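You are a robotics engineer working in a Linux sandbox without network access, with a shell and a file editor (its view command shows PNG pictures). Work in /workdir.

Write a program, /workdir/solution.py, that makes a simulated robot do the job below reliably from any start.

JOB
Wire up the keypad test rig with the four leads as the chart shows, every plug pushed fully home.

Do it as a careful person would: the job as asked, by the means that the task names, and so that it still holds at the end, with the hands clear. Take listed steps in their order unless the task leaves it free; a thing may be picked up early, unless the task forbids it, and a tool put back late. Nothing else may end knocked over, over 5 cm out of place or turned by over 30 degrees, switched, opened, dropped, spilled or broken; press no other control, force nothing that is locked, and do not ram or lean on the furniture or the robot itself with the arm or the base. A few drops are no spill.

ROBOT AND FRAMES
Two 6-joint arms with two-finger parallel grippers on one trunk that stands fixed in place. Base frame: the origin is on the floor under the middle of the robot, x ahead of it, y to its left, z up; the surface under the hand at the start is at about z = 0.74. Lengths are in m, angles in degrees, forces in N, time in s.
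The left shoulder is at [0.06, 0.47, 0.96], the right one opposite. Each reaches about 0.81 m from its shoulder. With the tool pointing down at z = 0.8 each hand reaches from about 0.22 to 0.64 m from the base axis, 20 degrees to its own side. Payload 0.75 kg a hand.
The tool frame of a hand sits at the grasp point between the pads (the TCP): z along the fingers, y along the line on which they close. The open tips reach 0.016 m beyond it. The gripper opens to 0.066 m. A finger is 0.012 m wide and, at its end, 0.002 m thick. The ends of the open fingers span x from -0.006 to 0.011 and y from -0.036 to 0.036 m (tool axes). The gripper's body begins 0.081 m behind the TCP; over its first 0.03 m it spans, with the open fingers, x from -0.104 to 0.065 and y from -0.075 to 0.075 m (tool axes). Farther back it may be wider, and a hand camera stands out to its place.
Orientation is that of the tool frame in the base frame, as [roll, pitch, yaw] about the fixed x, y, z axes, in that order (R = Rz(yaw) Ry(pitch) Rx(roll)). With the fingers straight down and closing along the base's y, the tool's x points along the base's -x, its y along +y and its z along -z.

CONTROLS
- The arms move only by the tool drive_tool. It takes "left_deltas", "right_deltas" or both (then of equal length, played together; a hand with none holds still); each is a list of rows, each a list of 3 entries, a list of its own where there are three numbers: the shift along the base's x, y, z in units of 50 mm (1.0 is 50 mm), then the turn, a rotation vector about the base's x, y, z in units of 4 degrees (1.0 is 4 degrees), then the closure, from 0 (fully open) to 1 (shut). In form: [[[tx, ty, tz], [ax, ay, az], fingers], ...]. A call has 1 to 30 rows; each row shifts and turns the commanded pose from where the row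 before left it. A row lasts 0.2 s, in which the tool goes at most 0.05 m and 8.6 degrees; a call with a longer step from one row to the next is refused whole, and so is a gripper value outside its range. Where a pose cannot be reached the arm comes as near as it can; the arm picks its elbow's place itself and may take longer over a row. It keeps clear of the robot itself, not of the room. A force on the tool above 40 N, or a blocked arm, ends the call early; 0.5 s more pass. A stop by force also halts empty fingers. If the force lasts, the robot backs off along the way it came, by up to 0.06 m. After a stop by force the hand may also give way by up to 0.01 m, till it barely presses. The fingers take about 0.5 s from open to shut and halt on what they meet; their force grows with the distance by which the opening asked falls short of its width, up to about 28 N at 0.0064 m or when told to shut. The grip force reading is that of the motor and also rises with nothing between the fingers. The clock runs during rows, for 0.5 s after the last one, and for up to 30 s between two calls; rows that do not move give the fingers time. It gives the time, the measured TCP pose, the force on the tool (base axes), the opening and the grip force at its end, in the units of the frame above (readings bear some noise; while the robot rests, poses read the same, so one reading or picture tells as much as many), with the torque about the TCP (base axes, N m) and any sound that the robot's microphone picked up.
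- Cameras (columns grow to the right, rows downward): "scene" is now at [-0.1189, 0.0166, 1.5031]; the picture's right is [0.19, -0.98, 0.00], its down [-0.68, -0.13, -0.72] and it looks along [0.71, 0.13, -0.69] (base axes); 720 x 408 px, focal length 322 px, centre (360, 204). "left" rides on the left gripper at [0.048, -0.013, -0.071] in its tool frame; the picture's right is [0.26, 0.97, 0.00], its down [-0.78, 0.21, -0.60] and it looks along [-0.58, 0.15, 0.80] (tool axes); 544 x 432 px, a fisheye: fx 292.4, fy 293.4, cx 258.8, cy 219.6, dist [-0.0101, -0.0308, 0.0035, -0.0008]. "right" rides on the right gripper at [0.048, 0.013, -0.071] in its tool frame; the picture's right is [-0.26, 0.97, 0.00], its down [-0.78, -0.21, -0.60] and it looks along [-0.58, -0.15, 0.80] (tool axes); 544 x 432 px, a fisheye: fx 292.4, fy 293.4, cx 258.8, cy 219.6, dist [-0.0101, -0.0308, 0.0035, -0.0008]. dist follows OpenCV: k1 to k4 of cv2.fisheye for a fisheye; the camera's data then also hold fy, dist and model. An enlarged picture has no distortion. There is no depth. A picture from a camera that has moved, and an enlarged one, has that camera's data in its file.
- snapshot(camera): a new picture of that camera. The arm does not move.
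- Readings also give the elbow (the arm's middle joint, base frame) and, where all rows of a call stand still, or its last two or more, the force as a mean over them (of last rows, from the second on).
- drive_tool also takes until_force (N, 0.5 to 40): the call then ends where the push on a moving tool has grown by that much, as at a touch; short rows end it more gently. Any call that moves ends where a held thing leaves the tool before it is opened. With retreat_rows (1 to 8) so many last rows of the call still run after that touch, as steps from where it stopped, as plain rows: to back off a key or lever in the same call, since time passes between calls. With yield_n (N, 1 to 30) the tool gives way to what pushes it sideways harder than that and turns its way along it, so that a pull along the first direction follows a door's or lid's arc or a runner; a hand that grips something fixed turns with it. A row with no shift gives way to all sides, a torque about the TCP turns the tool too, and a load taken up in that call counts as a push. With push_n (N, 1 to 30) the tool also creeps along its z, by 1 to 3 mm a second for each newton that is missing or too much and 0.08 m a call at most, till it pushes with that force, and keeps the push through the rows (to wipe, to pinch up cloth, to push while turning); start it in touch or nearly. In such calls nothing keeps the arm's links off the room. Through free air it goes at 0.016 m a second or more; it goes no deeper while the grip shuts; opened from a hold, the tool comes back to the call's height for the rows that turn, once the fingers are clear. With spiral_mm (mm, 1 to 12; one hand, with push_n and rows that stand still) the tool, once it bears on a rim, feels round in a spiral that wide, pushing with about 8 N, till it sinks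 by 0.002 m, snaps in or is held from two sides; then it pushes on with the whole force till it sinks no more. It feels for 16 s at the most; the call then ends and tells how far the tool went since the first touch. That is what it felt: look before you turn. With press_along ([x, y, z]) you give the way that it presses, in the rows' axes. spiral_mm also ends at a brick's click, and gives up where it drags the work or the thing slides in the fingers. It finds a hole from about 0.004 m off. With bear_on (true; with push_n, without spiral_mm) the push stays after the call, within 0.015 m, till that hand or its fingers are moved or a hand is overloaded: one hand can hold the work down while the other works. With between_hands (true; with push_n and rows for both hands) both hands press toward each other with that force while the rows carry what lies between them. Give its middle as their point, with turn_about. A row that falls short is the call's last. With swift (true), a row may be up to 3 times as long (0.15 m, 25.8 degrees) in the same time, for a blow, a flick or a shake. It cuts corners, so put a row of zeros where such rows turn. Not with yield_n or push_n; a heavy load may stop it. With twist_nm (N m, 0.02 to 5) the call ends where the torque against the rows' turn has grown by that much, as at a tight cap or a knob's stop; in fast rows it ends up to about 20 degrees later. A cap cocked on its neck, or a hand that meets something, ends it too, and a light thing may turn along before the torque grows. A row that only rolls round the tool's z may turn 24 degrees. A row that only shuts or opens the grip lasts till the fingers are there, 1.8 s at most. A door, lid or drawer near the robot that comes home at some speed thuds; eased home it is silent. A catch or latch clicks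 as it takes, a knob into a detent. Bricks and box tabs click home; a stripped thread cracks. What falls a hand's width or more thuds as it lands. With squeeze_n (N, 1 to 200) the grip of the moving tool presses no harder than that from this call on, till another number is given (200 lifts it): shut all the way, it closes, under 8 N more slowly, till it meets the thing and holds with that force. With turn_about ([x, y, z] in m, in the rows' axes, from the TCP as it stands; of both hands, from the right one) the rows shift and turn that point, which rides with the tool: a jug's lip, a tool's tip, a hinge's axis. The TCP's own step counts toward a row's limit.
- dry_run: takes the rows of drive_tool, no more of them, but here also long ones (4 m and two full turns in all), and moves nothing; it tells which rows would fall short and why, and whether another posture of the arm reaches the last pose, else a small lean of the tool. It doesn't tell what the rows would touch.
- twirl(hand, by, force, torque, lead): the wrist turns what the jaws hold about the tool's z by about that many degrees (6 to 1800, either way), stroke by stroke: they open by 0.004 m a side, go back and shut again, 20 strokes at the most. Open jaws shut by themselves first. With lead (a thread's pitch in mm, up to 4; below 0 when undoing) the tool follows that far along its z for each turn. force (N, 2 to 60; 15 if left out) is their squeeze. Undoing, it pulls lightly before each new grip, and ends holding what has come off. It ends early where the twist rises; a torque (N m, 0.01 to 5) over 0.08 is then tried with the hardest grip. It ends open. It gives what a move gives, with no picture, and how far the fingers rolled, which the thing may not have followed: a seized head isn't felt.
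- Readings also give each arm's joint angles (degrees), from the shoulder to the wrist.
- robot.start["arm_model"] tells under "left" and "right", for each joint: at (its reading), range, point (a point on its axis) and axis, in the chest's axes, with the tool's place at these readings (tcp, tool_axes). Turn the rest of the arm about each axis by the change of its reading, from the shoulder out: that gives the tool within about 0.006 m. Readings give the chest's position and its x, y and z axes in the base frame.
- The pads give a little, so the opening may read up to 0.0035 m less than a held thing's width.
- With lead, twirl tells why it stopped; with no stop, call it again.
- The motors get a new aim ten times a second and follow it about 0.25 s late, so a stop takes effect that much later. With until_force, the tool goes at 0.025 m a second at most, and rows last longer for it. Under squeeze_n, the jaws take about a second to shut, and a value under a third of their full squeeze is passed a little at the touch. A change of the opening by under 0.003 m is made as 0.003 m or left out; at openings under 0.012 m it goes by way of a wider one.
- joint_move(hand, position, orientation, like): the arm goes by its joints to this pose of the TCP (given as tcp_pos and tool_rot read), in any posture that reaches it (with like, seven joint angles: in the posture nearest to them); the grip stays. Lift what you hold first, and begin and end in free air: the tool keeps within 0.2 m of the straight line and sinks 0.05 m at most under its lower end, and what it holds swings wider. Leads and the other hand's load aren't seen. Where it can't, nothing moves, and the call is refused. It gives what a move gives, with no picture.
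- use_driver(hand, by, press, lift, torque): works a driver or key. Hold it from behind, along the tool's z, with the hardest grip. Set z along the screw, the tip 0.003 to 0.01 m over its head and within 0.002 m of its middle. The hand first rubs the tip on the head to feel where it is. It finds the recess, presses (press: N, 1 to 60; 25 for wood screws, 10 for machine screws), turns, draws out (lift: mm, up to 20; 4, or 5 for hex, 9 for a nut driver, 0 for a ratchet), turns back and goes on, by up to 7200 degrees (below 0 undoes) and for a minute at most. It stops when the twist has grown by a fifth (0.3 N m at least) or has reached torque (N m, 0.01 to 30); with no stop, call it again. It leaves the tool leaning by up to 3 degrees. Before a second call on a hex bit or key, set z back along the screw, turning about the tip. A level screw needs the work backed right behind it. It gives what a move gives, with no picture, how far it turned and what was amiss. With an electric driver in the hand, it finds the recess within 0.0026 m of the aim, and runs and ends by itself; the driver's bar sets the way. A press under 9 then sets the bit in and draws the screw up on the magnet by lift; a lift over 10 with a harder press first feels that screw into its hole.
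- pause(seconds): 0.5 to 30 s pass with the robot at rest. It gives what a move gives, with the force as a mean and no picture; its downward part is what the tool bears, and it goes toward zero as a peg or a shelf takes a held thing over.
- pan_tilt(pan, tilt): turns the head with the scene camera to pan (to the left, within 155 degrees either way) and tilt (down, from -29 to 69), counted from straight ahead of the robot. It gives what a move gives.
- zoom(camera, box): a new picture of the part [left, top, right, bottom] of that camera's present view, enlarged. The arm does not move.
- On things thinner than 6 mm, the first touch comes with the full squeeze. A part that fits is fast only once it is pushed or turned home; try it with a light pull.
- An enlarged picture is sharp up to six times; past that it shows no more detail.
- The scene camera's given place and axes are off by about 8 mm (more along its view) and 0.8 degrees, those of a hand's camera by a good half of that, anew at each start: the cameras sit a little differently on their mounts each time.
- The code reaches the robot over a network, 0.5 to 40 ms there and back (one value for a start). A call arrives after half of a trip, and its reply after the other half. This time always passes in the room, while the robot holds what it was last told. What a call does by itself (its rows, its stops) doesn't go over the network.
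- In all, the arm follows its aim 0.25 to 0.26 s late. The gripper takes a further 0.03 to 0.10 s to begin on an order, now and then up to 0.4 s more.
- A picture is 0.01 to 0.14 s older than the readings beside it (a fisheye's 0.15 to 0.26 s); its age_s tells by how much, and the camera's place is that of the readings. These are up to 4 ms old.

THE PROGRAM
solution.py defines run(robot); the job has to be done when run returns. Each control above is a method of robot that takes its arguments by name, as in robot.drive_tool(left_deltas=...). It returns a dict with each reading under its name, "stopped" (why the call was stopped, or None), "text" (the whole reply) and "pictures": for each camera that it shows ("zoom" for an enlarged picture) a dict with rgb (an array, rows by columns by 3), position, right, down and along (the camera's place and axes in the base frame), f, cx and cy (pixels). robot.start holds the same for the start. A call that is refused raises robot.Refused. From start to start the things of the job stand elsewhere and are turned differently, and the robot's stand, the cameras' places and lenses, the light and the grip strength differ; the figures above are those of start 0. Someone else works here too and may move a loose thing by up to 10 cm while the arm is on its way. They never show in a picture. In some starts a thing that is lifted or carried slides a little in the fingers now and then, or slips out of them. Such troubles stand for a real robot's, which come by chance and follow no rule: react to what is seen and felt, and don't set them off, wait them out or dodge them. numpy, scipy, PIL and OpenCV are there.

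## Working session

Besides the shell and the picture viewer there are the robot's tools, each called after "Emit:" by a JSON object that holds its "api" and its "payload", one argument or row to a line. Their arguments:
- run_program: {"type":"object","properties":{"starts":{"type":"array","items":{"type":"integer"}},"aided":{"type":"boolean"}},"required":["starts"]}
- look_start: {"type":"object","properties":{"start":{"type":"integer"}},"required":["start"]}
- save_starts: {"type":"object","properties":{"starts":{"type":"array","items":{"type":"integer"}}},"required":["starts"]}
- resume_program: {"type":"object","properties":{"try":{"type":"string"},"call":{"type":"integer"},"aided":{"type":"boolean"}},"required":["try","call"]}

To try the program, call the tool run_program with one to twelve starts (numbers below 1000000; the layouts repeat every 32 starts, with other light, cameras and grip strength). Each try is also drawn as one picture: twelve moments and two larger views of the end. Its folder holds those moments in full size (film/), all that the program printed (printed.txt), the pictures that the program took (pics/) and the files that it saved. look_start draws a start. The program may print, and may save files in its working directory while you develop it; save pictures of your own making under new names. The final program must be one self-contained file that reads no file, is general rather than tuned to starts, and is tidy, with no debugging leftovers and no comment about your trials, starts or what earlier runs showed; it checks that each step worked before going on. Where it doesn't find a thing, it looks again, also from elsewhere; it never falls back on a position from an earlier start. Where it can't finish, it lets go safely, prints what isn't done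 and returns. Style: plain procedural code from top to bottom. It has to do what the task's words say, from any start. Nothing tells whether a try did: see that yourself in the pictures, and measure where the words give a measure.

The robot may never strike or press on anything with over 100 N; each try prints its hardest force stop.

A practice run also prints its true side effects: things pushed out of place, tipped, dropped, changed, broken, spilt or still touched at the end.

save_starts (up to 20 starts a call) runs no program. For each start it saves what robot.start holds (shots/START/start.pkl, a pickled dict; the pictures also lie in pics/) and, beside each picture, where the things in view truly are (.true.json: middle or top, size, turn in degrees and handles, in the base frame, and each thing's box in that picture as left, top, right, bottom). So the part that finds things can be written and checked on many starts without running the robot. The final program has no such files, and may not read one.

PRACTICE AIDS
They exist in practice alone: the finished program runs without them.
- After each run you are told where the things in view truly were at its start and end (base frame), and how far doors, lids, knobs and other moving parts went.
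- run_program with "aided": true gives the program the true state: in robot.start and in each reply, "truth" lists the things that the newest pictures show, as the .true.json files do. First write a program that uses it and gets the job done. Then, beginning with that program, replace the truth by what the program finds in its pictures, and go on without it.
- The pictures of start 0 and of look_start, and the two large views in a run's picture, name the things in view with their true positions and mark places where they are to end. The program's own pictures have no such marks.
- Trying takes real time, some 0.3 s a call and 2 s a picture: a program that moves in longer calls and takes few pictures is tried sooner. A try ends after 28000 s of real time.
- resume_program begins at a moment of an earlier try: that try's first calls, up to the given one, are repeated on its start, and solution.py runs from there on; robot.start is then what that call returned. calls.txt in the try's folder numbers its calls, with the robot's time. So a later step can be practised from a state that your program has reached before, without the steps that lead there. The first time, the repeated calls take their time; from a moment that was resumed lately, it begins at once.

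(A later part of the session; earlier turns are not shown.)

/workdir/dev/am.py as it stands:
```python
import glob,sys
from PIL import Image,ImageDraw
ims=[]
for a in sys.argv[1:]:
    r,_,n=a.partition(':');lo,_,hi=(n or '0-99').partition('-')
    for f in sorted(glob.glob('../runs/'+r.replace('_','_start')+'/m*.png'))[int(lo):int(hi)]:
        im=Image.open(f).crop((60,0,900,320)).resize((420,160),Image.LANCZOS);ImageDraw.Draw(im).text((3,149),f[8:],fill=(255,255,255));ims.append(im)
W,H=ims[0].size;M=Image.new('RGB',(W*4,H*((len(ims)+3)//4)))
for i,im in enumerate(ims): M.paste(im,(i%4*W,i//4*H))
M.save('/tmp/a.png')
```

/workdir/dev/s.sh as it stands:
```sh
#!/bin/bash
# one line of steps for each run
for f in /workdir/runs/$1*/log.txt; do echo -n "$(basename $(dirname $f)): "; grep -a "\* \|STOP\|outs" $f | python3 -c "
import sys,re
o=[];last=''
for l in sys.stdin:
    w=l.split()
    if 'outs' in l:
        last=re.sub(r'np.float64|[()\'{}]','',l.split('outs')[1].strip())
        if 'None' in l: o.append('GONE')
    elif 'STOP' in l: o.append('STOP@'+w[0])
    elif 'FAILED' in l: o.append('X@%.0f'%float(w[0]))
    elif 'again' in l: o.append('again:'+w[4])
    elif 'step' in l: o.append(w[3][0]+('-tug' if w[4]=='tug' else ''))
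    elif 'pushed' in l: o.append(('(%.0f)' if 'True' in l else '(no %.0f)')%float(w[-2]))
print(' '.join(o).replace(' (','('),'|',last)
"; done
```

Emit:
{"api": "run_program", "payload": {
  "starts": [233,265,297,226,228,230,232,234,235,237,238,240],
  "aided": false
}}

```text
start 233: the program ran to its end; ended at 700 s after 509 calls; force stops 0; side effects: none; picture: runs/086_start233/film.png
truly, at the start (base frame, m): red lead middle [0.427, 0.087, 0.743]; red plug middle [0.405, 0.268, 0.746], turned 7.0 degrees; red plug middle [0.449, -0.093, 0.746], turned -173.0 degrees; yellow lead middle [0.335, -0.015, 0.743]; yellow plug middle [0.334, 0.223, 0.746], turned 0.0 degrees; yellow plug middle [0.335, -0.254, 0.746], turned -180.0 degrees; green lead middle [0.378, 0.141, 0.743]; green plug middle [0.349, 0.378, 0.746], turned 7.0 degrees; green plug middle [0.408, -0.096, 0.746], turned -173.0 degrees; blue lead middle [0.284, 0.14, 0.742]; blue plug middle [0.311, 0.412, 0.746], turned -6.0 degrees; blue plug middle [0.255, -0.132, 0.746], turned 174.0 degrees
truly, at the end (base frame, m): red lead middle [0.373, -0.034, 0.764]; red plug middle [0.46, -0.103, 0.785], turned -92.0 degrees; red plug middle [0.461, -0.013, 0.785], turned -91.0 degrees; yellow lead middle [0.375, 0.239, 0.76]; yellow plug middle [0.462, 0.289, 0.785], turned -90.0 degrees; yellow plug middle [0.462, 0.143, 0.784], turned 90.0 degrees; green lead middle [0.362, 0.16, 0.759]; green plug middle [0.463, 0.237, 0.785], turned -90.0 degrees; green plug middle [0.463, 0.039, 0.785], turned -90.0 degrees; blue lead middle [0.346, 0.258, 0.756]; blue plug middle [0.462, 0.393, 0.785], turned -91.0 degrees; blue plug middle [0.462, 0.091, 0.785], turned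 -90.0 degrees; top frame middle [0.41, -0.442, 0.761], turned -90.0 degrees; green membrane middle [0.41, -0.53, 0.757], turned -90.0 degrees; parts rest middle [0.41, -0.53, 0.748], turned -90.0 degrees; blue dome sheet middle [0.41, -0.618, 0.759], turned -90.0 degrees

start 265: the program ran to its end; ended at 681 s after 500 calls; force stops 0; side effects: none; picture: runs/086_start265/film.png
truly, at the start (base frame, m): red lead middle [0.427, 0.087, 0.743]; red plug middle [0.405, 0.268, 0.746], turned 7.0 degrees; red plug middle [0.449, -0.093, 0.746], turned -173.0 degrees; yellow lead middle [0.335, -0.015, 0.743]; yellow plug middle [0.334, 0.223, 0.746], turned 0.0 degrees; yellow plug middle [0.335, -0.254, 0.746], turned -180.0 degrees; green lead middle [0.378, 0.141, 0.743]; green plug middle [0.349, 0.378, 0.746], turned 7.0 degrees; green plug middle [0.408, -0.096, 0.746], turned -173.0 degrees; blue lead middle [0.284, 0.14, 0.742]; blue plug middle [0.311, 0.412, 0.746], turned -6.0 degrees; blue plug middle [0.255, -0.132, 0.746], turned 174.0 degrees; wiring chart middle [0.759, 0.1, 0.99], turned -90.0 degrees
truly, at the end (base frame, m): red lead middle [0.368, -0.043, 0.764]; red plug middle [0.46, -0.103, 0.785], turned -92.0 degrees; red plug middle [0.461, -0.013, 0.785], turned -90.0 degrees; yellow lead middle [0.341, 0.204, 0.762]; yellow plug middle [0.462, 0.289, 0.785], turned -90.0 degrees; yellow plug middle [0.462, 0.143, 0.785], turned -90.0 degrees; green lead middle [0.357, 0.172, 0.763]; green plug middle [0.463, 0.237, 0.785], turned -90.0 degrees; green plug middle [0.463, 0.039, 0.785], turned -89.0 degrees; blue lead middle [0.34, 0.244, 0.758]; blue plug middle [0.463, 0.393, 0.785], turned -90.0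 degrees; blue plug middle [0.462, 0.091, 0.785], turned -90.0 degrees; top frame middle [0.41, -0.442, 0.761], turned -90.0 degrees; green membrane middle [0.41, -0.53, 0.757], turned -90.0 degrees; parts rest middle [0.41, -0.53, 0.748], turned -90.0 degrees; blue dome sheet middle [0.41, -0.618, 0.759], turned -90.0 degrees

start 297: the program ran to its end; ended at 754 s after 535 calls; force stops 0; side effects: none; picture: runs/086_start297/film.png
truly, at the start (base frame, m): red lead middle [0.427, 0.087, 0.743]; red plug middle [0.405, 0.268, 0.746], turned 7.0 degrees; red plug middle [0.449, -0.093, 0.746], turned -173.0 degrees; yellow lead middle [0.335, -0.015, 0.743]; yellow plug middle [0.334, 0.223, 0.746], turned 0.0 degrees; yellow plug middle [0.335, -0.254, 0.746], turned -180.0 degrees; green lead middle [0.378, 0.141, 0.743]; green plug middle [0.349, 0.378, 0.746], turned 7.0 degrees; green plug middle [0.408, -0.096, 0.746], turned -173.0 degrees; blue lead middle [0.284, 0.14, 0.742]; blue plug middle [0.311, 0.412, 0.746], turned -6.0 degrees; blue plug middle [0.255, -0.132, 0.746], turned 174.0 degrees; wiring chart middle [0.759, 0.1, 0.99], turned -90.0 degrees
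truly, at the end (base frame, m): red lead middle [0.371, -0.037, 0.764]; red plug middle [0.46, -0.103, 0.785], turned -93.0 degrees; red plug middle [0.461, -0.013, 0.785], turned -91.0 degrees; yellow lead middle [0.344, 0.237, 0.762]; yellow plug middle [0.463, 0.289, 0.785], turned -90.0 degrees; yellow plug middle [0.462, 0.143, 0.785], turned -90.0 degrees; green lead middle [0.347, 0.145, 0.759]; green plug middle [0.463, 0.237, 0.785], turned -90.0 degrees; green plug middle [0.463, 0.039, 0.785], turned -90.0 degrees; blue lead middle [0.34, 0.243, 0.76]; blue plug middle [0.462, 0.393, 0.785], turned -90.0 degrees; blue plug middle [0.462, 0.091, 0.785], turned -90.0 degrees; top frame middle [0.41, -0.442, 0.761], turned -90.0 degrees; green membrane middle [0.41, -0.53, 0.757], turned -90.0 degrees; parts rest middle [0.41, -0.53, 0.748], turned -90.0 degrees; blue dome sheet middle [0.41, -0.618, 0.759], turned -90.0 degrees

start 226: the program ran to its end; ended at 775 s after 547 calls; force stops 2, the hardest at 40 N; side effects: none; picture: runs/086_start226/film.png
truly, at the start (base frame, m): red lead middle [0.476, 0.123, 0.743]; red plug middle [0.455, 0.303, 0.746], turned 5.0 degrees; red plug middle [0.499, -0.057, 0.746], turned -173.0 degrees; yellow lead middle [0.463, 0.035, 0.744]; yellow plug middle [0.509, 0.269, 0.746], turned -9.0 degrees; yellow plug middle [0.435, -0.201, 0.746], turned 176.0 degrees; green lead middle [0.393, 0.116, 0.743]; green plug middle [0.355, 0.352, 0.746], turned 9.0 degrees; green plug middle [0.43, -0.12, 0.746], turned -171.0 degrees; blue lead middle [0.325, 0.058, 0.742]; blue plug middle [0.297, 0.33, 0.746], turned 6.0 degrees; blue plug middle [0.351, -0.214, 0.746], turned -174.0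 degrees
truly, at the end (base frame, m): red lead middle [0.429, -0.031, 0.762]; red plug middle [0.511, -0.012, 0.785], turned -92.0 degrees; red plug middle [0.511, -0.103, 0.785], turned -91.0 degrees; yellow lead middle [0.398, 0.243, 0.762]; yellow plug middle [0.512, 0.289, 0.785], turned -90.0 degrees; yellow plug middle [0.512, 0.143, 0.785], turned -90.0 degrees; green lead middle [0.4, 0.154, 0.76]; green plug middle [0.513, 0.237, 0.785], turned -90.0 degrees; green plug middle [0.513, 0.039, 0.785], turned -89.0 degrees; blue lead middle [0.389, 0.244, 0.76]; blue plug middle [0.512, 0.393, 0.785], turned -90.0 degrees; blue plug middle [0.512, 0.091, 0.785], turned -89.0 degrees; top frame middle [0.46, -0.442, 0.761], turned -90.0 degrees; green membrane middle [0.46, -0.53, 0.757], turned -90.0 degrees; parts rest middle [0.46, -0.53, 0.748], turned -90.0 degrees; blue dome sheet middle [0.46, -0.618, 0.759], turned -90.0 degrees

start 228: the program ran to its end; ended at 2043 s after 1106 calls; force stops 0; side effects: tr green lead a on the floor; tr green lead b on the floor; picture: runs/086_start228/film.png
truly, at the start (base frame, m): red lead middle [0.444, 0.131, 0.744]; red plug middle [0.458, 0.312, 0.746], turned -1.0 degrees; red plug middle [0.419, -0.049, 0.746], turned 171.0 degrees; yellow lead middle [0.388, 0.039, 0.743]; yellow plug middle [0.4, 0.278, 0.746], turned -3.0 degrees; yellow plug middle [0.376, -0.199, 0.746], turned 177.0 degrees; green lead middle [0.351, 0.119, 0.743]; green plug middle [0.363, 0.357, 0.746], turned -3.0 degrees; green plug middle [0.339, -0.12, 0.746], turned 177.0 degrees; blue lead middle [0.423, 0.137, 0.742]; blue plug middle [0.402, 0.409, 0.746], turned 9.0 degrees; blue plug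 middle [0.477, -0.127, 0.746], turned -166.0 degrees; top frame middle [0.46, -0.392, 0.761], turned -90.0 degrees
truly, at the end (base frame, m): red lead middle [0.419, 0.001, 0.769]; red plug middle [0.51, -0.053, 0.785], turned -92.0 degrees; red plug middle [0.511, 0.038, 0.785], turned -91.0 degrees; yellow lead middle [0.394, 0.267, 0.76]; yellow plug middle [0.512, 0.339, 0.785], turned -90.0 degrees; yellow plug middle [0.512, 0.193, 0.785], turned -90.0 degrees; green lead middle [0.198, 0.209, 0.005]; green plug middle [0.068, 0.235, 0.006], turned -139.0 degrees; green plug middle [0.099, 0.283, 0.006], turned -97.0 degrees; blue lead middle [0.387, 0.296, 0.759]; blue plug middle [0.512, 0.443, 0.785], turned -89.0 degrees; blue plug middle [0.512, 0.141, 0.785], turned -90.0 degrees; top frame middle [0.46, -0.392, 0.761], turned -90.0 degrees; green membrane middle [0.46, -0.48, 0.757], turned -90.0 degrees; parts rest middle [0.46, -0.48, 0.748], turned -90.0 degrees; blue dome sheet middle [0.46, -0.568, 0.759], turned -90.0 degrees
Not done: the green lead is not home in TRIG.
Not done: the green lead is not home in START.

start 230: the program ran to its end; ended at 779 s after 577 calls; force stops 0; side effects: none; picture: runs/086_start230/film.png
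truly, at the start (base frame, m): red lead middle [0.4, 0.056, 0.743]; red plug middle [0.372, 0.235, 0.746], turned 8.0 degrees; red plug middle [0.427, -0.123, 0.746], turned -173.0 degrees; yellow lead middle [0.4, 0.03, 0.744]; yellow plug middle [0.413, 0.259, 0.746], turned 21.0 degrees; yellow plug middle [0.388, -0.198, 0.746], turned -160.0 degrees; green lead middle [0.464, 0.115, 0.743]; green plug middle [0.441, 0.353, 0.746], turned 6.0 degrees; green plug middle [0.487, -0.123, 0.746], turned -174.0 degrees; blue lead middle [0.284, 0.054, 0.742]; blue plug middle [0.277, 0.327, 0.746], turned 1.0 degrees; blue plug middle [0.291, -0.219, 0.746], turned -179.0 degrees
truly, at the end (base frame, m): red lead middle [0.438, -0.01, 0.768]; red plug middle [0.511, -0.013, 0.785], turned -91.0 degrees; red plug middle [0.511, -0.104, 0.785], turned -91.0 degrees; yellow lead middle [0.393, 0.233, 0.762]; yellow plug middle [0.512, 0.289, 0.785], turned -90.0 degrees; yellow plug middle [0.512, 0.143, 0.785], turned -90.0 degrees; green lead middle [0.397, 0.152, 0.761]; green plug middle [0.513, 0.237, 0.785], turned -90.0 degrees; green plug middle [0.513, 0.039, 0.785], turned -90.0 degrees; blue lead middle [0.388, 0.242, 0.762]; blue plug middle [0.512, 0.393, 0.785], turned -90.0 degrees; blue plug middle [0.512, 0.091, 0.785], turned -89.0 degrees; top frame middle [0.46, -0.442, 0.761], turned -90.0 degrees; green membrane middle [0.46, -0.53, 0.757], turned -90.0 degrees; parts rest middle [0.46, -0.53, 0.748], turned -90.0 degrees; blue dome sheet middle [0.46, -0.618, 0.759], turned -90.0 degrees

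start 232: the program ran to its end; ended at 678 s after 520 calls; force stops 1, the hardest at 40 N; side effects: none; picture: runs/086_start232/film.png
truly, at the start (base frame, m): red lead middle [0.461, 0.152, 0.743]; red plug middle [0.49, 0.331, 0.746], turned -9.0 degrees; red plug middle [0.431, -0.027, 0.746], turned 171.0 degrees; yellow lead middle [0.398, 0.156, 0.743]; yellow plug middle [0.418, 0.394, 0.746], turned -4.0 degrees; yellow plug middle [0.356, -0.077, 0.747], turned 162.0 degrees; green lead middle [0.34, 0.229, 0.746]; green plug middle [0.309, 0.462, 0.746], turned -161.0 degrees; green plug middle [0.335, -0.009, 0.746], turned 1.0 degrees; blue lead middle [0.367, 0.068, 0.742]; blue plug middle [0.31, 0.336, 0.746], turned 12.0 degrees; blue plug middle [0.419, -0.2, 0.746], turned -169.0 degrees
truly, at the end (base frame, m): red lead middle [0.416, -0.004, 0.773]; red plug middle [0.51, -0.054, 0.785], turned -91.0 degrees; red plug middle [0.511, 0.037, 0.785], turned 91.0 degrees; yellow lead middle [0.393, 0.268, 0.759]; yellow plug middle [0.512, 0.339, 0.785], turned -90.0 degrees; yellow plug middle [0.512, 0.193, 0.785], turned -90.0 degrees; green lead middle [0.394, 0.186, 0.764]; green plug middle [0.513, 0.287, 0.785], turned 90.0 degrees; green plug middle [0.513, 0.089, 0.785], turned 90.0 degrees; blue lead middle [0.387, 0.295, 0.76]; blue plug middle [0.513, 0.443, 0.785], turned -90.0 degrees; blue plug middle [0.512, 0.141, 0.785], turned -90.0 degrees; top frame middle [0.46, -0.392, 0.761], turned -90.0 degrees; green membrane middle [0.46, -0.48, 0.757], turned -90.0 degrees; parts rest middle [0.46, -0.48, 0.748], turned -90.0 degrees; blue dome sheet middle [0.46, -0.568, 0.759], turned -90.0 degrees

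start 234: the program ran to its end; ended at 658 s after 492 calls; force stops 0; side effects: none; picture: runs/086_start234/film.png
truly, at the start (base frame, m): red lead middle [0.445, 0.01, 0.743]; red plug middle [0.48, 0.187, 0.746], turned -5.0 degrees; red plug middle [0.416, -0.17, 0.746], turned 174.0 degrees; yellow lead middle [0.432, 0.051, 0.743]; yellow plug middle [0.405, 0.282, 0.746], turned -6.0 degrees; yellow plug middle [0.474, -0.181, 0.746], turned -175.0 degrees; green lead middle [0.424, 0.036, 0.745]; green plug middle [0.47, 0.268, 0.746], turned -1.0 degrees; green plug middle [0.357, -0.193, 0.746], turned 166.0 degrees; blue lead middle [0.279, -0.008, 0.742]; blue plug middle [0.291, 0.265, 0.746], turned -3.0 degrees; blue plug middle [0.265, -0.281, 0.746], turned 177.0 degrees
truly, at the end (base frame, m): red lead middle [0.425, -0.03, 0.764]; red plug middle [0.511, -0.012, 0.785], turned -93.0 degrees; red plug middle [0.511, -0.104, 0.785], turned -91.0 degrees; yellow lead middle [0.393, 0.222, 0.76]; yellow plug middle [0.512, 0.289, 0.785], turned -90.0 degrees; yellow plug middle [0.512, 0.143, 0.785], turned -90.0 degrees; green lead middle [0.396, 0.138, 0.761]; green plug middle [0.513, 0.237, 0.785], turned -90.0 degrees; green plug middle [0.513, 0.039, 0.785], turned -89.0 degrees; blue lead middle [0.387, 0.245, 0.759]; blue plug middle [0.512, 0.393, 0.784], turned -90.0 degrees; blue plug middle [0.512, 0.091, 0.784], turned -90.0 degrees; top frame middle [0.46, -0.442, 0.761], turned -90.0 degrees; green membrane middle [0.46, -0.53, 0.757], turned -90.0 degrees; parts rest middle [0.46, -0.53, 0.748], turned -90.0 degrees; blue dome sheet middle [0.46, -0.618, 0.759], turned -90.0 degrees

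start 235: the program ran to its end; ended at 667 s after 496 calls; force stops 0; side effects: none; picture: runs/086_start235/film.png
truly, at the start (base frame, m): red lead middle [0.431, 0.061, 0.743]; red plug middle [0.419, 0.242, 0.746], turned 4.0 degrees; red plug middle [0.443, -0.12, 0.746], turned -176.0 degrees; yellow lead middle [0.353, 0.029, 0.743]; yellow plug middle [0.36, 0.268, 0.746], turned -2.0 degrees; yellow plug middle [0.346, -0.209, 0.746], turned 178.0 degrees; green lead middle [0.312, 0.136, 0.743]; green plug middle [0.306, 0.373, 0.746], turned -5.0 degrees; green plug middle [0.339, -0.102, 0.746], turned -176.0 degrees; blue lead middle [0.281, 0.036, 0.742]; blue plug middle [0.274, 0.31, 0.746], turned 2.0 degrees; blue plug middle [0.292, -0.238, 0.746], turned -178.0 degrees; wiring chart middle [0.759, 0.1, 0.99], turned -90.0 degrees; top frame middle [0.41, -0.442, 0.761], turned -90.0 degrees
truly, at the end (base frame, m): red lead middle [0.366, -0.051, 0.766]; red plug middle [0.46, -0.103, 0.785], turned -93.0 degrees; red plug middle [0.461, -0.013, 0.785], turned -90.0 degrees; yellow lead middle [0.343, 0.223, 0.759]; yellow plug middle [0.462, 0.289, 0.785], turned -90.0 degrees; yellow plug middle [0.462, 0.143, 0.785], turned -90.0 degrees; green lead middle [0.346, 0.145, 0.761]; green plug middle [0.463, 0.237, 0.785], turned -90.0 degrees; green plug middle [0.463, 0.039, 0.785], turned -89.0 degrees; blue lead middle [0.338, 0.244, 0.761]; blue plug middle [0.462, 0.393, 0.785], turned -90.0 degrees; blue plug middle [0.462, 0.091, 0.784], turned -90.0 degrees; top frame middle [0.41, -0.442, 0.761], turned -90.0 degrees; green membrane middle [0.41, -0.53, 0.757], turned -90.0 degrees; parts rest middle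 [0.41, -0.53, 0.748], turned -90.0 degrees; blue dome sheet middle [0.41, -0.618, 0.759], turned -90.0 degrees

start 237: the program ran to its end; ended at 743 s after 549 calls; force stops 0; side effects: none; picture: runs/086_start237/film.png
truly, at the start (base frame, m): red lead middle [0.419, 0.175, 0.743]; red plug middle [0.425, 0.357, 0.746], turned -2.0 degrees; red plug middle [0.413, -0.006, 0.746], turned 178.0 degrees; yellow lead middle [0.329, 0.189, 0.743]; yellow plug middle [0.322, 0.426, 0.746], turned 3.0 degrees; yellow plug middle [0.345, -0.047, 0.747], turned -168.0 degrees; green lead middle [0.38, 0.179, 0.743]; green plug middle [0.376, 0.418, 0.746], turned 1.0 degrees; green plug middle [0.384, -0.06, 0.746], turned -179.0 degrees; blue lead middle [0.343, 0.072, 0.742]; blue plug middle [0.361, 0.344, 0.746], turned -1.0 degrees; blue plug middle [0.318, -0.2, 0.746], turned 175.0 degrees; top frame middle [0.41, -0.442, 0.761], turned -90.0 degrees; wiring chart middle [0.763, 0.103, 0.99], turned -91.0 degrees
truly, at the end (base frame, m): red lead middle [0.367, -0.047, 0.769]; red plug middle [0.46, -0.103, 0.785], turned -93.0 degrees; red plug middle [0.461, -0.013, 0.785], turned -89.0 degrees; yellow lead middle [0.359, 0.261, 0.761]; yellow plug middle [0.462, 0.289, 0.785], turned -90.0 degrees; yellow plug middle [0.462, 0.143, 0.785], turned -90.0 degrees; green lead middle [0.349, 0.149, 0.759]; green plug middle [0.463, 0.237, 0.785], turned -90.0 degrees; green plug middle [0.463, 0.039, 0.785], turned -90.0 degrees; blue lead middle [0.377, 0.236, 0.78]; blue plug middle [0.462, 0.393, 0.785], turned -90.0 degrees; blue plug middle [0.462, 0.091, 0.786], turned -91.0 degrees; top frame middle [0.41, -0.442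, 0.761], turned -90.0 degrees; green membrane middle [0.41, -0.53, 0.757], turned -90.0 degrees; parts rest middle [0.41, -0.53, 0.748], turned -90.0 degrees; blue dome sheet middle [0.41, -0.618, 0.759], turned -90.0 degrees

start 238: the program ran to its end; ended at 618 s after 463 calls; force stops 0; side effects: none; picture: runs/086_start238/film.png
truly, at the start (base frame, m): red lead middle [0.405, 0.157, 0.744]; red plug middle [0.393, 0.337, 0.746], turned 8.0 degrees; red plug middle [0.383, -0.022, 0.746], turned 170.0 degrees; yellow lead middle [0.402, 0.087, 0.743]; yellow plug middle [0.361, 0.32, 0.746], turned 5.0 degrees; yellow plug middle [0.444, -0.146, 0.746], turned -170.0 degrees; green lead middle [0.341, 0.271, 0.743]; green plug middle [0.363, 0.509, 0.746], turned -5.0 degrees; green plug middle [0.324, 0.033, 0.746], turned 175.0 degrees; blue lead middle [0.239, 0.213, 0.742]; blue plug middle [0.225, 0.486, 0.746], turned 3.0 degrees; blue plug middle [0.253, -0.061, 0.746], turned -177.0 degrees; green membrane middle [0.41, -0.43, 0.757], turned -90.0 degrees; blue dome sheet middle [0.41, -0.518, 0.759], turned -90.0 degrees; parts rest middle [0.41, -0.43, 0.748], turned -90.0 degrees; top frame middle [0.41, -0.342, 0.761], turned -90.0 degrees
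truly, at the end (base frame, m): red lead middle [0.364, 0.047, 0.77]; red plug middle [0.46, 0.087, 0.786], turned -89.0 degrees; red plug middle [0.461, -0.004, 0.785], turned 89.0 degrees; yellow lead middle [0.342, 0.304, 0.761]; yellow plug middle [0.462, 0.389, 0.785], turned -90.0 degrees; yellow plug middle [0.462, 0.243, 0.785], turned -90.0 degrees; green lead middle [0.358, 0.272, 0.763]; green plug middle [0.463, 0.337, 0.785], turned -90.0 degrees; green plug middle [0.463, 0.139, 0.785], turned -88.0 degrees; blue lead middle [0.338, 0.341, 0.761]; blue plug middle [0.462, 0.493, 0.784], turned -90.0 degrees; blue plug middle [0.462, 0.191, 0.785], turned -90.0 degrees; top frame middle [0.41, -0.342, 0.761], turned -90.0 degrees; green membrane middle [0.41, -0.43, 0.757], turned -90.0 degrees; parts rest middle [0.41, -0.43, 0.748], turned -90.0 degrees; blue dome sheet middle [0.41, -0.518, 0.759], turned -90.0 degrees

start 240: the program ran to its end; ended at 800 s after 590 calls; force stops 0; side effects: none; picture: runs/086_start240/film.png
truly, at the start (base frame, m): red lead middle [0.5, 0.081, 0.743]; red plug middle [0.501, 0.262, 0.746], turned 0.0 degrees; red plug middle [0.5, -0.101, 0.746], turned 180.0 degrees; yellow lead middle [0.44, 0.14, 0.743]; yellow plug middle [0.483, 0.375, 0.746], turned -10.0 degrees; yellow plug middle [0.397, -0.094, 0.746], turned 168.0 degrees; green lead middle [0.385, 0.063, 0.745]; green plug middle [0.316, 0.284, 0.746], turned 26.0 degrees; green plug middle [0.359, -0.163, 0.746], turned 160.0 degrees; blue lead middle [0.374, 0.186, 0.742]; blue plug middle [0.398, 0.442, 0.746], turned -3.0 degrees; blue plug middle [0.301, -0.058, 0.746], turned -178.0 degrees
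truly, at the end (base frame, m): red lead middle [0.415, -0.061, 0.768]; red plug middle [0.511, -0.013, 0.785], turned -90.0 degrees; red plug middle [0.511, -0.104, 0.785], turned 90.0 degrees; yellow lead middle [0.4, 0.229, 0.761]; yellow plug middle [0.512, 0.289, 0.785], turned -90.0 degrees; yellow plug middle [0.513, 0.143, 0.785], turned -90.0 degrees; green lead middle [0.404, 0.159, 0.763]; green plug middle [0.513, 0.237, 0.785], turned -90.0 degrees; green plug middle [0.513, 0.039, 0.785], turned -89.0 degrees; blue lead middle [0.392, 0.234, 0.758]; blue plug middle [0.512, 0.393, 0.785], turned -91.0 degrees; blue plug middle [0.513, 0.091, 0.785], turned -90.0 degrees; top frame middle [0.46, -0.442, 0.761], turned -90.0 degrees; green membrane middle [0.46, -0.53, 0.757], turned -90.0 degrees; parts rest middle [0.46, -0.53, 0.748], turned -90.0 degrees; blue dome sheet middle [0.46, -0.618, 0.759], turned -90.0 degrees
```

```bash
cd /workdir/dev; ./s.sh 086; grep -l "UNFLIP\|NOT TURNED" ../runs/086*/log.txt; cut -c1-220 ../runs/086_start228/log.txt | grep -v "^ *[0-9.]* *#[0-9]* *  *\(held\|mouth\|push\)" | head -150; python am.py 086_228:0-32
```

```text
086_start226: r-tug r(9) r(10) y(8) y-tug STOP@342.5 y-tug STOP@387.5 y(8) g(7) g-tug g(9) b(8) b(8) | LAMP: -0.1, 5 V: -0.2, C: 0.1, ROWS: 0.0, TRIG: -0.7, START: -0.1, A: 0.3, COLS: 0.5
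086_start228: r(14) r-tug r-tug r-tug r(12) y(8) y(6) b(6) b-tug b(7) g-tug X@673 g-tug X@739 g X@776 g-tug X@813 g X@851 g-tug X@888 g X@926 g X@963 g-tug X@1000 g X@1037 g-tug X@1074 g X@1112 g-tug X@1150 g X@1188 g-tug X@1224 g X@1262 g X@1299 g-tug X@1358 g-tug X@1397 g-tug X@1434 g-tug X@1506 g X@1544 g X@1581 g X@1617 g-tug X@1654 g-tug X@1692 g X@1729 g-tug X@1769 g X@1807 g-tug X@1844 g X@1882 g X@1918 g-tug X@1955 g-tug X@1994 g-tug X@2033 | 5 V: 0.1, LAMP: -0.3, C: 0.2, ROWS: 0.1, A: 0.6, COLS: 0.1
086_start230: r(12) r(12) g(7) g(9) y(6) y-tug y-tug y-tug y(7) b(7) b(8) again:5(no 9) again:LAMP(no 9) | 5 V: -0.1, LAMP: -0.3, TRIG: -0.5, START: -0.1, C: 0.3, ROWS: 0.0, A: 0.2, COLS: 0.3
086_start232: r(no 11)(19) STOP@147.2 r(10) y(7) y STOP@300.7(8) g(6) g(7) b(8) b-tug b(8) again:C(no 10) | 5 V: -0.2, LAMP: -0.2, C: 0.5, ROWS: 0.3, TRIG: -0.4, START: 0.0, A: 0.1, COLS: 0.5
086_start233: r(14) r(15) g(10) g-tug g(11) b(9) b(11) y(8) y-tug y(12) | 5 V: 0.0, LAMP: -0.3, TRIG: -0.3, START: -0.1, A: 0.5, COLS: 0.3, C: 0.3, ROWS: 0.5
086_start234: r(10) r-tug r(9) y(8) y-tug y(7) g(6) g(11) b(8) b(9) | 5 V: -0.5, LAMP: -0.1, C: 0.3, ROWS: 0.2, TRIG: -0.3, START: -0.0, A: 0.5, COLS: 0.6
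086_start235: r(15) r(12) y(7) y-tug y(8) g(8) g(11) b(7) b-tug b(7) | 5 V: 0.3, LAMP: -0.3, C: 0.5, ROWS: 0.1, TRIG: -0.5, START: -0.0, A: 0.2, COLS: 0.7
086_start237: r(14) r(12) g(7) g-tug g(11) b(7) b-tug b(7) y(7) y-tug y-tug y(7) | 5 V: 0.3, LAMP: -0.1, TRIG: -0.5, START: -0.0, A: 0.0, COLS: 0.3, C: 0.2, ROWS: 0.3
086_start238: r(11) r(13) y(7) y(7) g(7) g(8) b-tug b(8) b(10) | LAMP: -0.4, 5 V: -0.5, C: 0.2, ROWS: 0.0, TRIG: -0.5, START: -0.2, COLS: 0.3, A: 0.5
086_start240: r-tug X@86 r-tug STOP@117.0 r-tug r(12) r(10) y(12) y-tug y(7) b(7) b(7) g(8) g-tug g(8) | 5 V: -0.3, LAMP: -0.3, C: 0.3, ROWS: -0.1, A: 0.2, COLS: 0.2, TRIG: -0.4, START: -0.2
086_start265: r(18) STOP@127.3 r(11) y-tug y(8) y(8) g(8) g-tug g(9) b(7) b(9) | 5 V: 0.1, LAMP: -0.4, C: 0.6, ROWS: 0.1, TRIG: -0.4, START: -0.1, A: -0.0, COLS: 0.5
086_start297: r(13) r(12) g(7) g(12) b(8) b(8) y-tug y-tug y(7) y-tug y(7) | 5 V: -0.0, LAMP: -0.4, TRIG: -0.4, START: -0.2, A: 0.3, COLS: 0.3, C: 0.2, ROWS: 0.1
   6.3  rig 0.78 40 [529.09 119.8  785.  ] 202 {'red': ['LAMP', '5 V'], 'yellow': ['C', 'ROWS'], 'green': ['TRIG', 'START'], 'blue': ['A', 'COLS']}
   6.3  sockets [[-0.02 -0.01  0.03  0.07  0.03  0.05  0.    0.03 -0.03 -0.07]
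 [ 0.04  0.04  0.05  0.02 -0.   -0.03 -0.01 -0.   -0.01 -0.08]]
   9.4  mount 0.97 [1.55 3.6  1.51] [111. 100.  81.]
  12.0 #001 reg C 0 56 [529.09 119.8  785.  ] mm [0. 0. 0.] deg [-6.1  4.2  3.6]
  13.8 #002 reg C 0 46 [527.59 111.09 784.46] mm [ 1.64 -0.57 -0.24] deg [-8.5  3.   2.3]
  15.9 #003 reg A 0 25 [527.64 110.02 784.82] mm [ 1.55 -0.61 -0.15] deg [ 8.  -1.8 -5.9]
  17.4 #004 reg A 0 18 [526.17 110.36 783.14] mm [ 1.58  0.23 -0.42] deg [-8.2  0.2  2.8]
  19.9 #005 reg TRIG 0 45 [527.64 110.02 784.82] mm [ 1.55 -0.61 -0.15] deg [ 0.   2.4 -3.5]
  21.5 #006 reg TRIG 0 43 [529.14 110.83 785.89] mm [ 1.53 -1.09  0.17] deg [-8.8  4.9  3.2]
  23.6 #007 reg ROWS 0 40 [527.76 110.31 785.93] mm [ 1.56 -0.67 -0.02] deg [-5.4  8.5  1.8]
  25.3 #008 reg ROWS 0 37 [528.69 111.39 785.9 ] mm [ 1.49 -2.21  0.32] deg [-7.4  6.7  4.1]
  27.0 #009 reg COLS 0 62 [528.37 110.62 785.59] mm [ 1.46 -2.35  0.05] deg [ 0.1  1.9 -5.3]
  28.6 #010 reg COLS 0 56 [528.63 110.94 786.52] mm [ 1.3  -2.48  0.4 ] deg [-8.6  8.7  3.2]
  30.4 #011 reg START 0 80 [527.86 110.87 786.59] mm [ 1.46 -2.08  0.56] deg [-6.4  9.7  2.3]
  32.0 #012 reg START 0 70 [528.46 111.33 787.3 ] mm [ 1.26 -2.47  0.66] deg [-9.6  9.7  3.9]
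  33.7 #013 reg LAMP 0 64 [527.75 110.99 787.18] mm [ 1.41 -2.21  0.65] deg [  7.6 -12.1  -5.4]
  35.4 #014 reg LAMP 0 65 [526.85 111.39 786.04] mm [ 1.29 -1.9   0.83] deg [-6.8  7.2  2.5]
  37.5 #015 reg 5 V 0 60 [526.18 110.77 785.8 ] mm [ 1.33 -1.61  0.66] deg [ 2.3 -3.2  2.3]
  39.1 #016 reg 5 V 0 59 [521.2  110.13 782.51] mm [ 1.18 -0.48  0.06] deg [-8.5 10.3  3.9]
  45.6 #017 survey call 47
  45.6    options red [(array([-68.67, 211.65]), 89), (array([-109.99, -177.86]), -100)] 0 [(2.8, 'l-connect'), (6.6, 'l-connect')]
  45.6    options green [(array([-162.71,  255.18]), 87), (array([-187.42, -247.74]), -90)] 3 [(3.1, 'l-connect'), (9.0, 'l-connect')]
  45.6    options yellow [(array([-125.46,  174.67]), 89), (array([-149.55, -326.21]), -90)] 3 [(5.4, 'l-connect'), (10.2, 'l-tug')]
  45.6    options blue [(array([-125.49,  305.61]), 100), (array([ -44.21, -254.93]), -73)] 0 [(4.7, 'l-connect'), (10.5, 'l-tug')]
  45.6  * step red connect left 2.80 [-68.67 211.65] [-8. 26. -8.] 5 V [-182.16  317.61]
  54.9 #018 plug red 1.00 roll 0
  54.9    off [ 7.28 -8.12  4.05] mm [-0.64 -3.34  1.2 ] deg
  56.4 #019 plug red 1.00 roll 0
  56.4    off [-1.69  0.64  0.08] mm [ 2.4   1.12 -0.86] deg
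  57.7 #020 plug red 1.00 roll 0
  57.7    off [-1.    0.68  0.  ] mm [-2.11  0.72 -0.09] deg
  63.6    touch 4.20 [-64.44 196.28 -20.42] [-2.1 -0.8  8.7]
  65.5    touch 0.00 [-64.44 196.28 -20.42] [-1.7 -1.2  9.7]
  65.5    down [ 0.97 -0.15  1.82] mm [-0.04 -0.14  0.17] deg [81.04 27.71 -8.12] [-1.7 -1.2  9.7]
  66.9    shut 0.0107 [-1.7 -0.6  7.3]
  69.2 #021 plug red 1.00 roll 0
  69.2    held [-1.12  0.07 -0.85] mm [-0.   -0.93  0.06] deg
  73.9    pull 144.01 [-44.82  70.23   0.56] [80.68 27.71 -6.9 ] [ 7.5 -6.8 -5. ]
  78.4    pull 83.31 [-11.92  17.93  -2.04] [81.33 27.57 -7.59] [ 7.8 -4.9 -4.5]
  80.0    pull 21.62 [-3.22  5.13 -0.94] [81.45 28.03 -7.03] [ 6.8 -5.7 -4.2]
  88.3    at [-48.51  -2.8    0.69]
  89.6    at [-37.51  -0.32  -1.35]
  89.6 #022 plug red 1.00 roll 0
  89.6    held [-1.7   0.07 -0.51] mm [-0.   -0.44  0.32] deg
  89.6    socket 0.03 [-3.53 -3.08]
  89.6    miss [-38.08  -0.13  -1.16] [ -48.08 -169.08   -1.12] mm [-34.85   0.3   -0.45] deg TRUE None
  91.1    at [-30.61  -0.21  -0.33]
  92.2    at [-25.53  -0.19   1.3 ]
  93.4    at [-19.62   0.3   -0.14]
  93.4 #023 plug red 1.00 roll 0
  93.4    held [-1.8  -0.02 -0.48] mm [-0.   -0.25  0.27] deg
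  93.4    socket 0.00 [0. 0.]
  93.4    miss [-19.73   0.22  -0.09] [ -29.73 -168.83   -0.09] mm [-35.14   0.06   0.16] deg TRUE None
  94.6    at [-17.34  -0.73  -0.29]
  95.8    at [-12.25  -0.18  -0.64]
  96.9    at [-9.14 -0.53  0.61]
  96.9 #024 plug red 1.00 roll 0
  96.9    held [-1.7  -0.1  -0.46] mm [-0.   -0.8   0.01] deg
  96.9    socket 0.18 [-0.12 -0.01]
  96.9    miss [-9.02 -0.45  0.78] [ -19.02 -169.5     0.68] mm [-35.14  -0.54   0.16] deg TRUE None
  96.9    lined call 77
  97.8    push [-6.72 -0.75  0.48] 0.00 [-10.3  11.9   2.8] [ -0.23  25.87 -35.13] []
  98.5    push [-3.12  0.55 -0.22] 0.05 [-12.1  12.6   3.8] [ -0.23  25.87 -35.13] []
  99.3    push [-1.05 -1.07 -0.49] -0.25 [-12.8  13.    3.6] [ -0.21  25.72 -35.07] []
 100.0    push [ 0.93 -0.24 -0.25] -0.13 [-12.6  14.1   3.3] [ -0.09  25.57 -35.01] []
 100.8    push [ 1.41 -0.41 -0.18] 0.01 [-16.   16.6   4.6] [ -0.24  25.55 -34.91] []
 101.5    push [ 1.68 -0.47 -0.22] 0.56 [-15.   14.3   3.9] [ -0.28  25.43 -34.94] []
 102.3    push [ 2.23 -0.22 -0.01] 1.17 [-5.6  4.8  2.8] [ -0.42  25.76 -34.77] []
 103.0    push [ 2.3  -0.41 -0.13] 1.70 [-12.2  11.2   2.8] [ -0.51  25.67 -34.89] []
 103.9    push [ 2.39 -0.26 -0.13] 2.36 [-10.3   8.3   2. ] [ -0.61  25.68 -34.89] []
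 104.6    push [ 2.71 -0.45 -0.08] 3.01 [-7.8  4.1  2.1] [ -0.68  25.79 -34.86] []
 105.4    push [ 3.33 -0.52 -0.24] 4.01 [-10.4   7.1   3. ] [ -0.58  25.85 -35.04] []
 106.1    push [ 3.3  -0.63 -0.43] 5.01 [-14.9   8.9   3.7] [ -0.45  25.61 -35.09] []
 106.9    push [ 3.73 -0.62 -0.34] 6.01 [-17.   15.3   3.9] [ -0.58  25.85 -35.04] []
 107.6    push [ 4.12 -0.37 -0.13] 7.01 [-15.2   9.5   2.1] [ -0.68  25.85 -35.04] []
 108.3    push [ 4.5  -0.48 -0.16] 8.01 [-22.5  16.5   2.7] [ -0.73  25.82 -34.95] []
 109.1    push [ 5.   -0.56 -0.4 ] 9.01 [-22.8  14.6   4.4] [ -0.5   25.64 -35.18] []
 109.8    push [ 5.29 -0.57 -0.43] 10.01 [-21.4  12.3   3.6] [ -0.89  25.86 -35.04] []
 110.6    push [ 5.49 -0.67 -0.53] 11.01 [-26.9  16.7   4.1] [ -0.89  25.86 -35.04] []
 111.3    push [ 5.9  -0.78 -0.36] 12.01 [-27.  19.   4.] [ -0.73  25.82 -34.95] []
 112.1    push [ 8.12 -0.9  -0.06] 13.01 [-20.3   9.4   2. ] [ -0.91  26.5  -35.09] []
 112.8    push [10.39 -0.99 -0.28] 14.01 [-29.9  17.7   3.7] [ -1.01  26.41 -35.21] ['heard: snap']
 112.8  * pushed 5 V True left old [10.39 -0.99 -0.28] 14.01 0
 124.7  outs {'5 V': np.float64(0.0)}
 124.7 #025 survey call 105
 124.7    options red [(array([-109.35,  -48.2 ]), -20)] 0 [(10.6, 'l-connect'), (5.6, 'l-tug')]
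 124.7    options green [(array([-162.69,  255.27]), 87), (array([-187.48, -247.8 ]), -90)] 0 [(0.1, 'l-connect'), (6.0, 'l-connect')]
 124.7    options yellow [(array([-125.04,  174.79]), 88), (array([-149.55, -326.17]), -90)] 0 [(2.8, 'l-connect'), (10.4, 'l-tug')]
 124.7    options blue [(array([-125.42,  305.82]), 100), (array([ -43.53, -255.08]), -70)] 0 [(4.1, 'l-connect'), (10.6, 'l-tug')]
 124.7  * step red tug left 5.58 [-200.53  -47.01] [ 0. 22.  0.] 0.02 [-180.83  -81.07]
 132.2 #026   cable 25
 133.6 #027   cable 25
 138.0    touch 10.20 [-201.65  -49.19  -25.38] [-2.   1.6 11.6]
 140.0    touch 0.00 [-201.75  -49.09  -25.38] [-0.6  1.   9.7]
 140.0 #028   cable 25
 140.0    aside -0.64 [49.   22.19 -0.71] [-201.75  -49.09  -25.38] [-0.6  1.   9.7]
 143.1    touch 0.00 [-200.75  -49.99  -25.58] [-2.5  8.3  9. ]
 143.9    preload [-200.75  -49.99  -25.58] [ 0.1 -2.  14.5]
 145.2    cable gap 0.0029 [-201.15  -50.39  -25.58] [-0.8  0.8 13.7]
 149.7    pull 50.87 [ 2.12 -5.49 -4.7 ] [51.89 21.64 -1.14] [-7.6 15.7  2.7]
 151.1    carried 0.0029
 153.0    touch 20.40 [-182.95  -76.69  -20.98] [-2.1  5.8  3.7]
 154.9    touch 2.50 [-182.55  -76.89  -23.48] [-5.2  9.4  8.3]
 156.9    touch -0.10 [-182.55  -76.99  -23.38] [-6.1  9.3  9.6]
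 164.3  outs {'5 V': np.float64(0.0)}
 164.3 #029 survey call 131
 164.3    options red [(array([-92.59, -44.38]), 10)] 0 [(8.0, 'l-connect'), (7.2, 'l-tug')]
 164.3    options green [(array([-178.71,  252.75]), 86), (array([-205.68, -248.6 ]), -100)] 3 [(3.5, 'l-connect'), (9.0, 'l-connect')]
 164.3    options yellow [(array([-124.99,  174.79]), 88), (array([-149.55, -326.23]), -90)] 0 [(2.5, 'l-connect'), (10.2, 'l-tug')]
 164.3    options blue [(array([-125.4 ,  306.32]), 100), (array([ -43.56, -256.56]), -70)] 0 [(4.5, 'l-connect'), (10.5, 'l-tug')]
 164.3  * step red tug left 7.23 [-167.53  -64.63] [ 0. 22.  0.] 0.02 [-160.61    1.21]
 172.2 #030   cable 25
 173.6 #031   cable 25
 178.1    touch 7.30 [-168.88  -64.77  -22.3 ] [-2.4  4.  10.7]
 180.0    touch 0.00 [-168.88  -64.77  -22.3 ] [-1.   2.9  8.7]
 180.0 #032   cable 25
 180.0    aside 0.59 [36.14 22.31 -0.3 ] [-168.88  -64.77  -22.3 ] [-1.   2.9  8.7]
 183.2    touch 0.00 [-169.28  -64.27  -22.4 ] [-2.2  3.2  9.7]
 183.9    preload [-169.38  -64.17  -22.6 ] [-2.3  3.2 14.5]
 185.2    cable gap 0.0036 [-169.78  -63.27  -22.7 ] [-6.  11.8 16.1]
 190.8    pull 65.59 [-1.54  8.99 -0.9 ] [-54.42  19.44  -2.46] [ 7.2 -9.7 -5. ]
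 192.1    carried 0.0034
 194.0    touch 20.30 [-157.38   -9.37  -12.5 ] [ 2.  -2.5  3.8]
 196.0    touch 16.80 [-157.58   -9.27  -29.3 ] [-5.3  4.8 14.2]
 197.9    touch 0.00 [-157.78   -9.07  -29.3 ] [-3.1  3.2 11.7]
 206.0  outs {'5 V': np.float64(0.0)}
 206.0 #033 survey call 157
 206.0    options red [(array([-100.66,  -64.94]), -50)] 0 [(11.0, 'l-connect'), (9.8, 'l-tug')]
 206.0    options green [(array([-201.5 ,  247.93]), 118), (array([-246.77, -156.15]), -92)] 0 [(0.5, 'l-connect'), (5.3, 'l-connect')]
 206.0    options yellow [(array([-124.7 ,  174.54]), 90), (array([-149.56, -326.13]), -90)] 0 [(2.6, 'l-connect'), (10.1, 'l-tug')]
 206.0    options blue [(array([-125.44,  306.49]), 100), (array([ -43.6 , -256.79]), -70)] 0 [(4.7, 'l-connect'), (10.8, 'l-tug')]
 212.9 #034 hand survey call 159
 212.9    options green [(array([-204.92,  273.55]), 110)] 0 [(9.0, 'l-connect')]
 212.9    options yellow [(array([-128.27,  195.01]), 92)] 0 [(17.1, 'l-connect')]
 222.8 #035 hand survey call 162
 222.8    options red [(array([-102.93,  -36.71]), -43)] 0 [(11.0, 'l-connect'), (8.9, 'l-tug')]
 222.8    options green [(array([-198.03,  253.5 ]), 118), (array([-243.28, -128.86]), -90)] 3 [(3.5, 'l-connect'), (8.3, 'l-connect')]
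 222.8    options yellow [(array([-127.36,  192.64]), 92), (array([-150.68, -279.1 ]), -90)] 0 [(3.7, 'l-connect'), (9.9, 'l-tug')]
 222.8    options blue [(array([ -49.42, -215.77]), -70)] 0 [(-2.0, 'l-tug')]
 222.8  * step red tug left 8.88 [-164.09   10.77] [ 0. 22.  0.] 0.02 [-220.74 -101.14]
 231.0 #036   cable 25
 232.4 #037   cable 25
 237.1    touch 11.00 [-174.96  -14.47  -26.49] [-6.3  8.8 14.1]
 239.0    touch 0.00 [-174.96  -14.37  -26.49] [-5.9  7.2 12.8]
 239.0 #038   cable 25
 239.0    aside -4.03 [-1.06 22.25 -0.32] [-174.96  -14.37  -26.49] [-5.9  7.2 12.8]
 245.3    touch 16.80 [-172.76  -12.17  -26.09] [-3.5  7.1  6.4]
 247.2    touch -0.10 [-172.66  -12.37  -25.99] [-4.9  8.8  8.4]
 247.2 #039   cable 25
```

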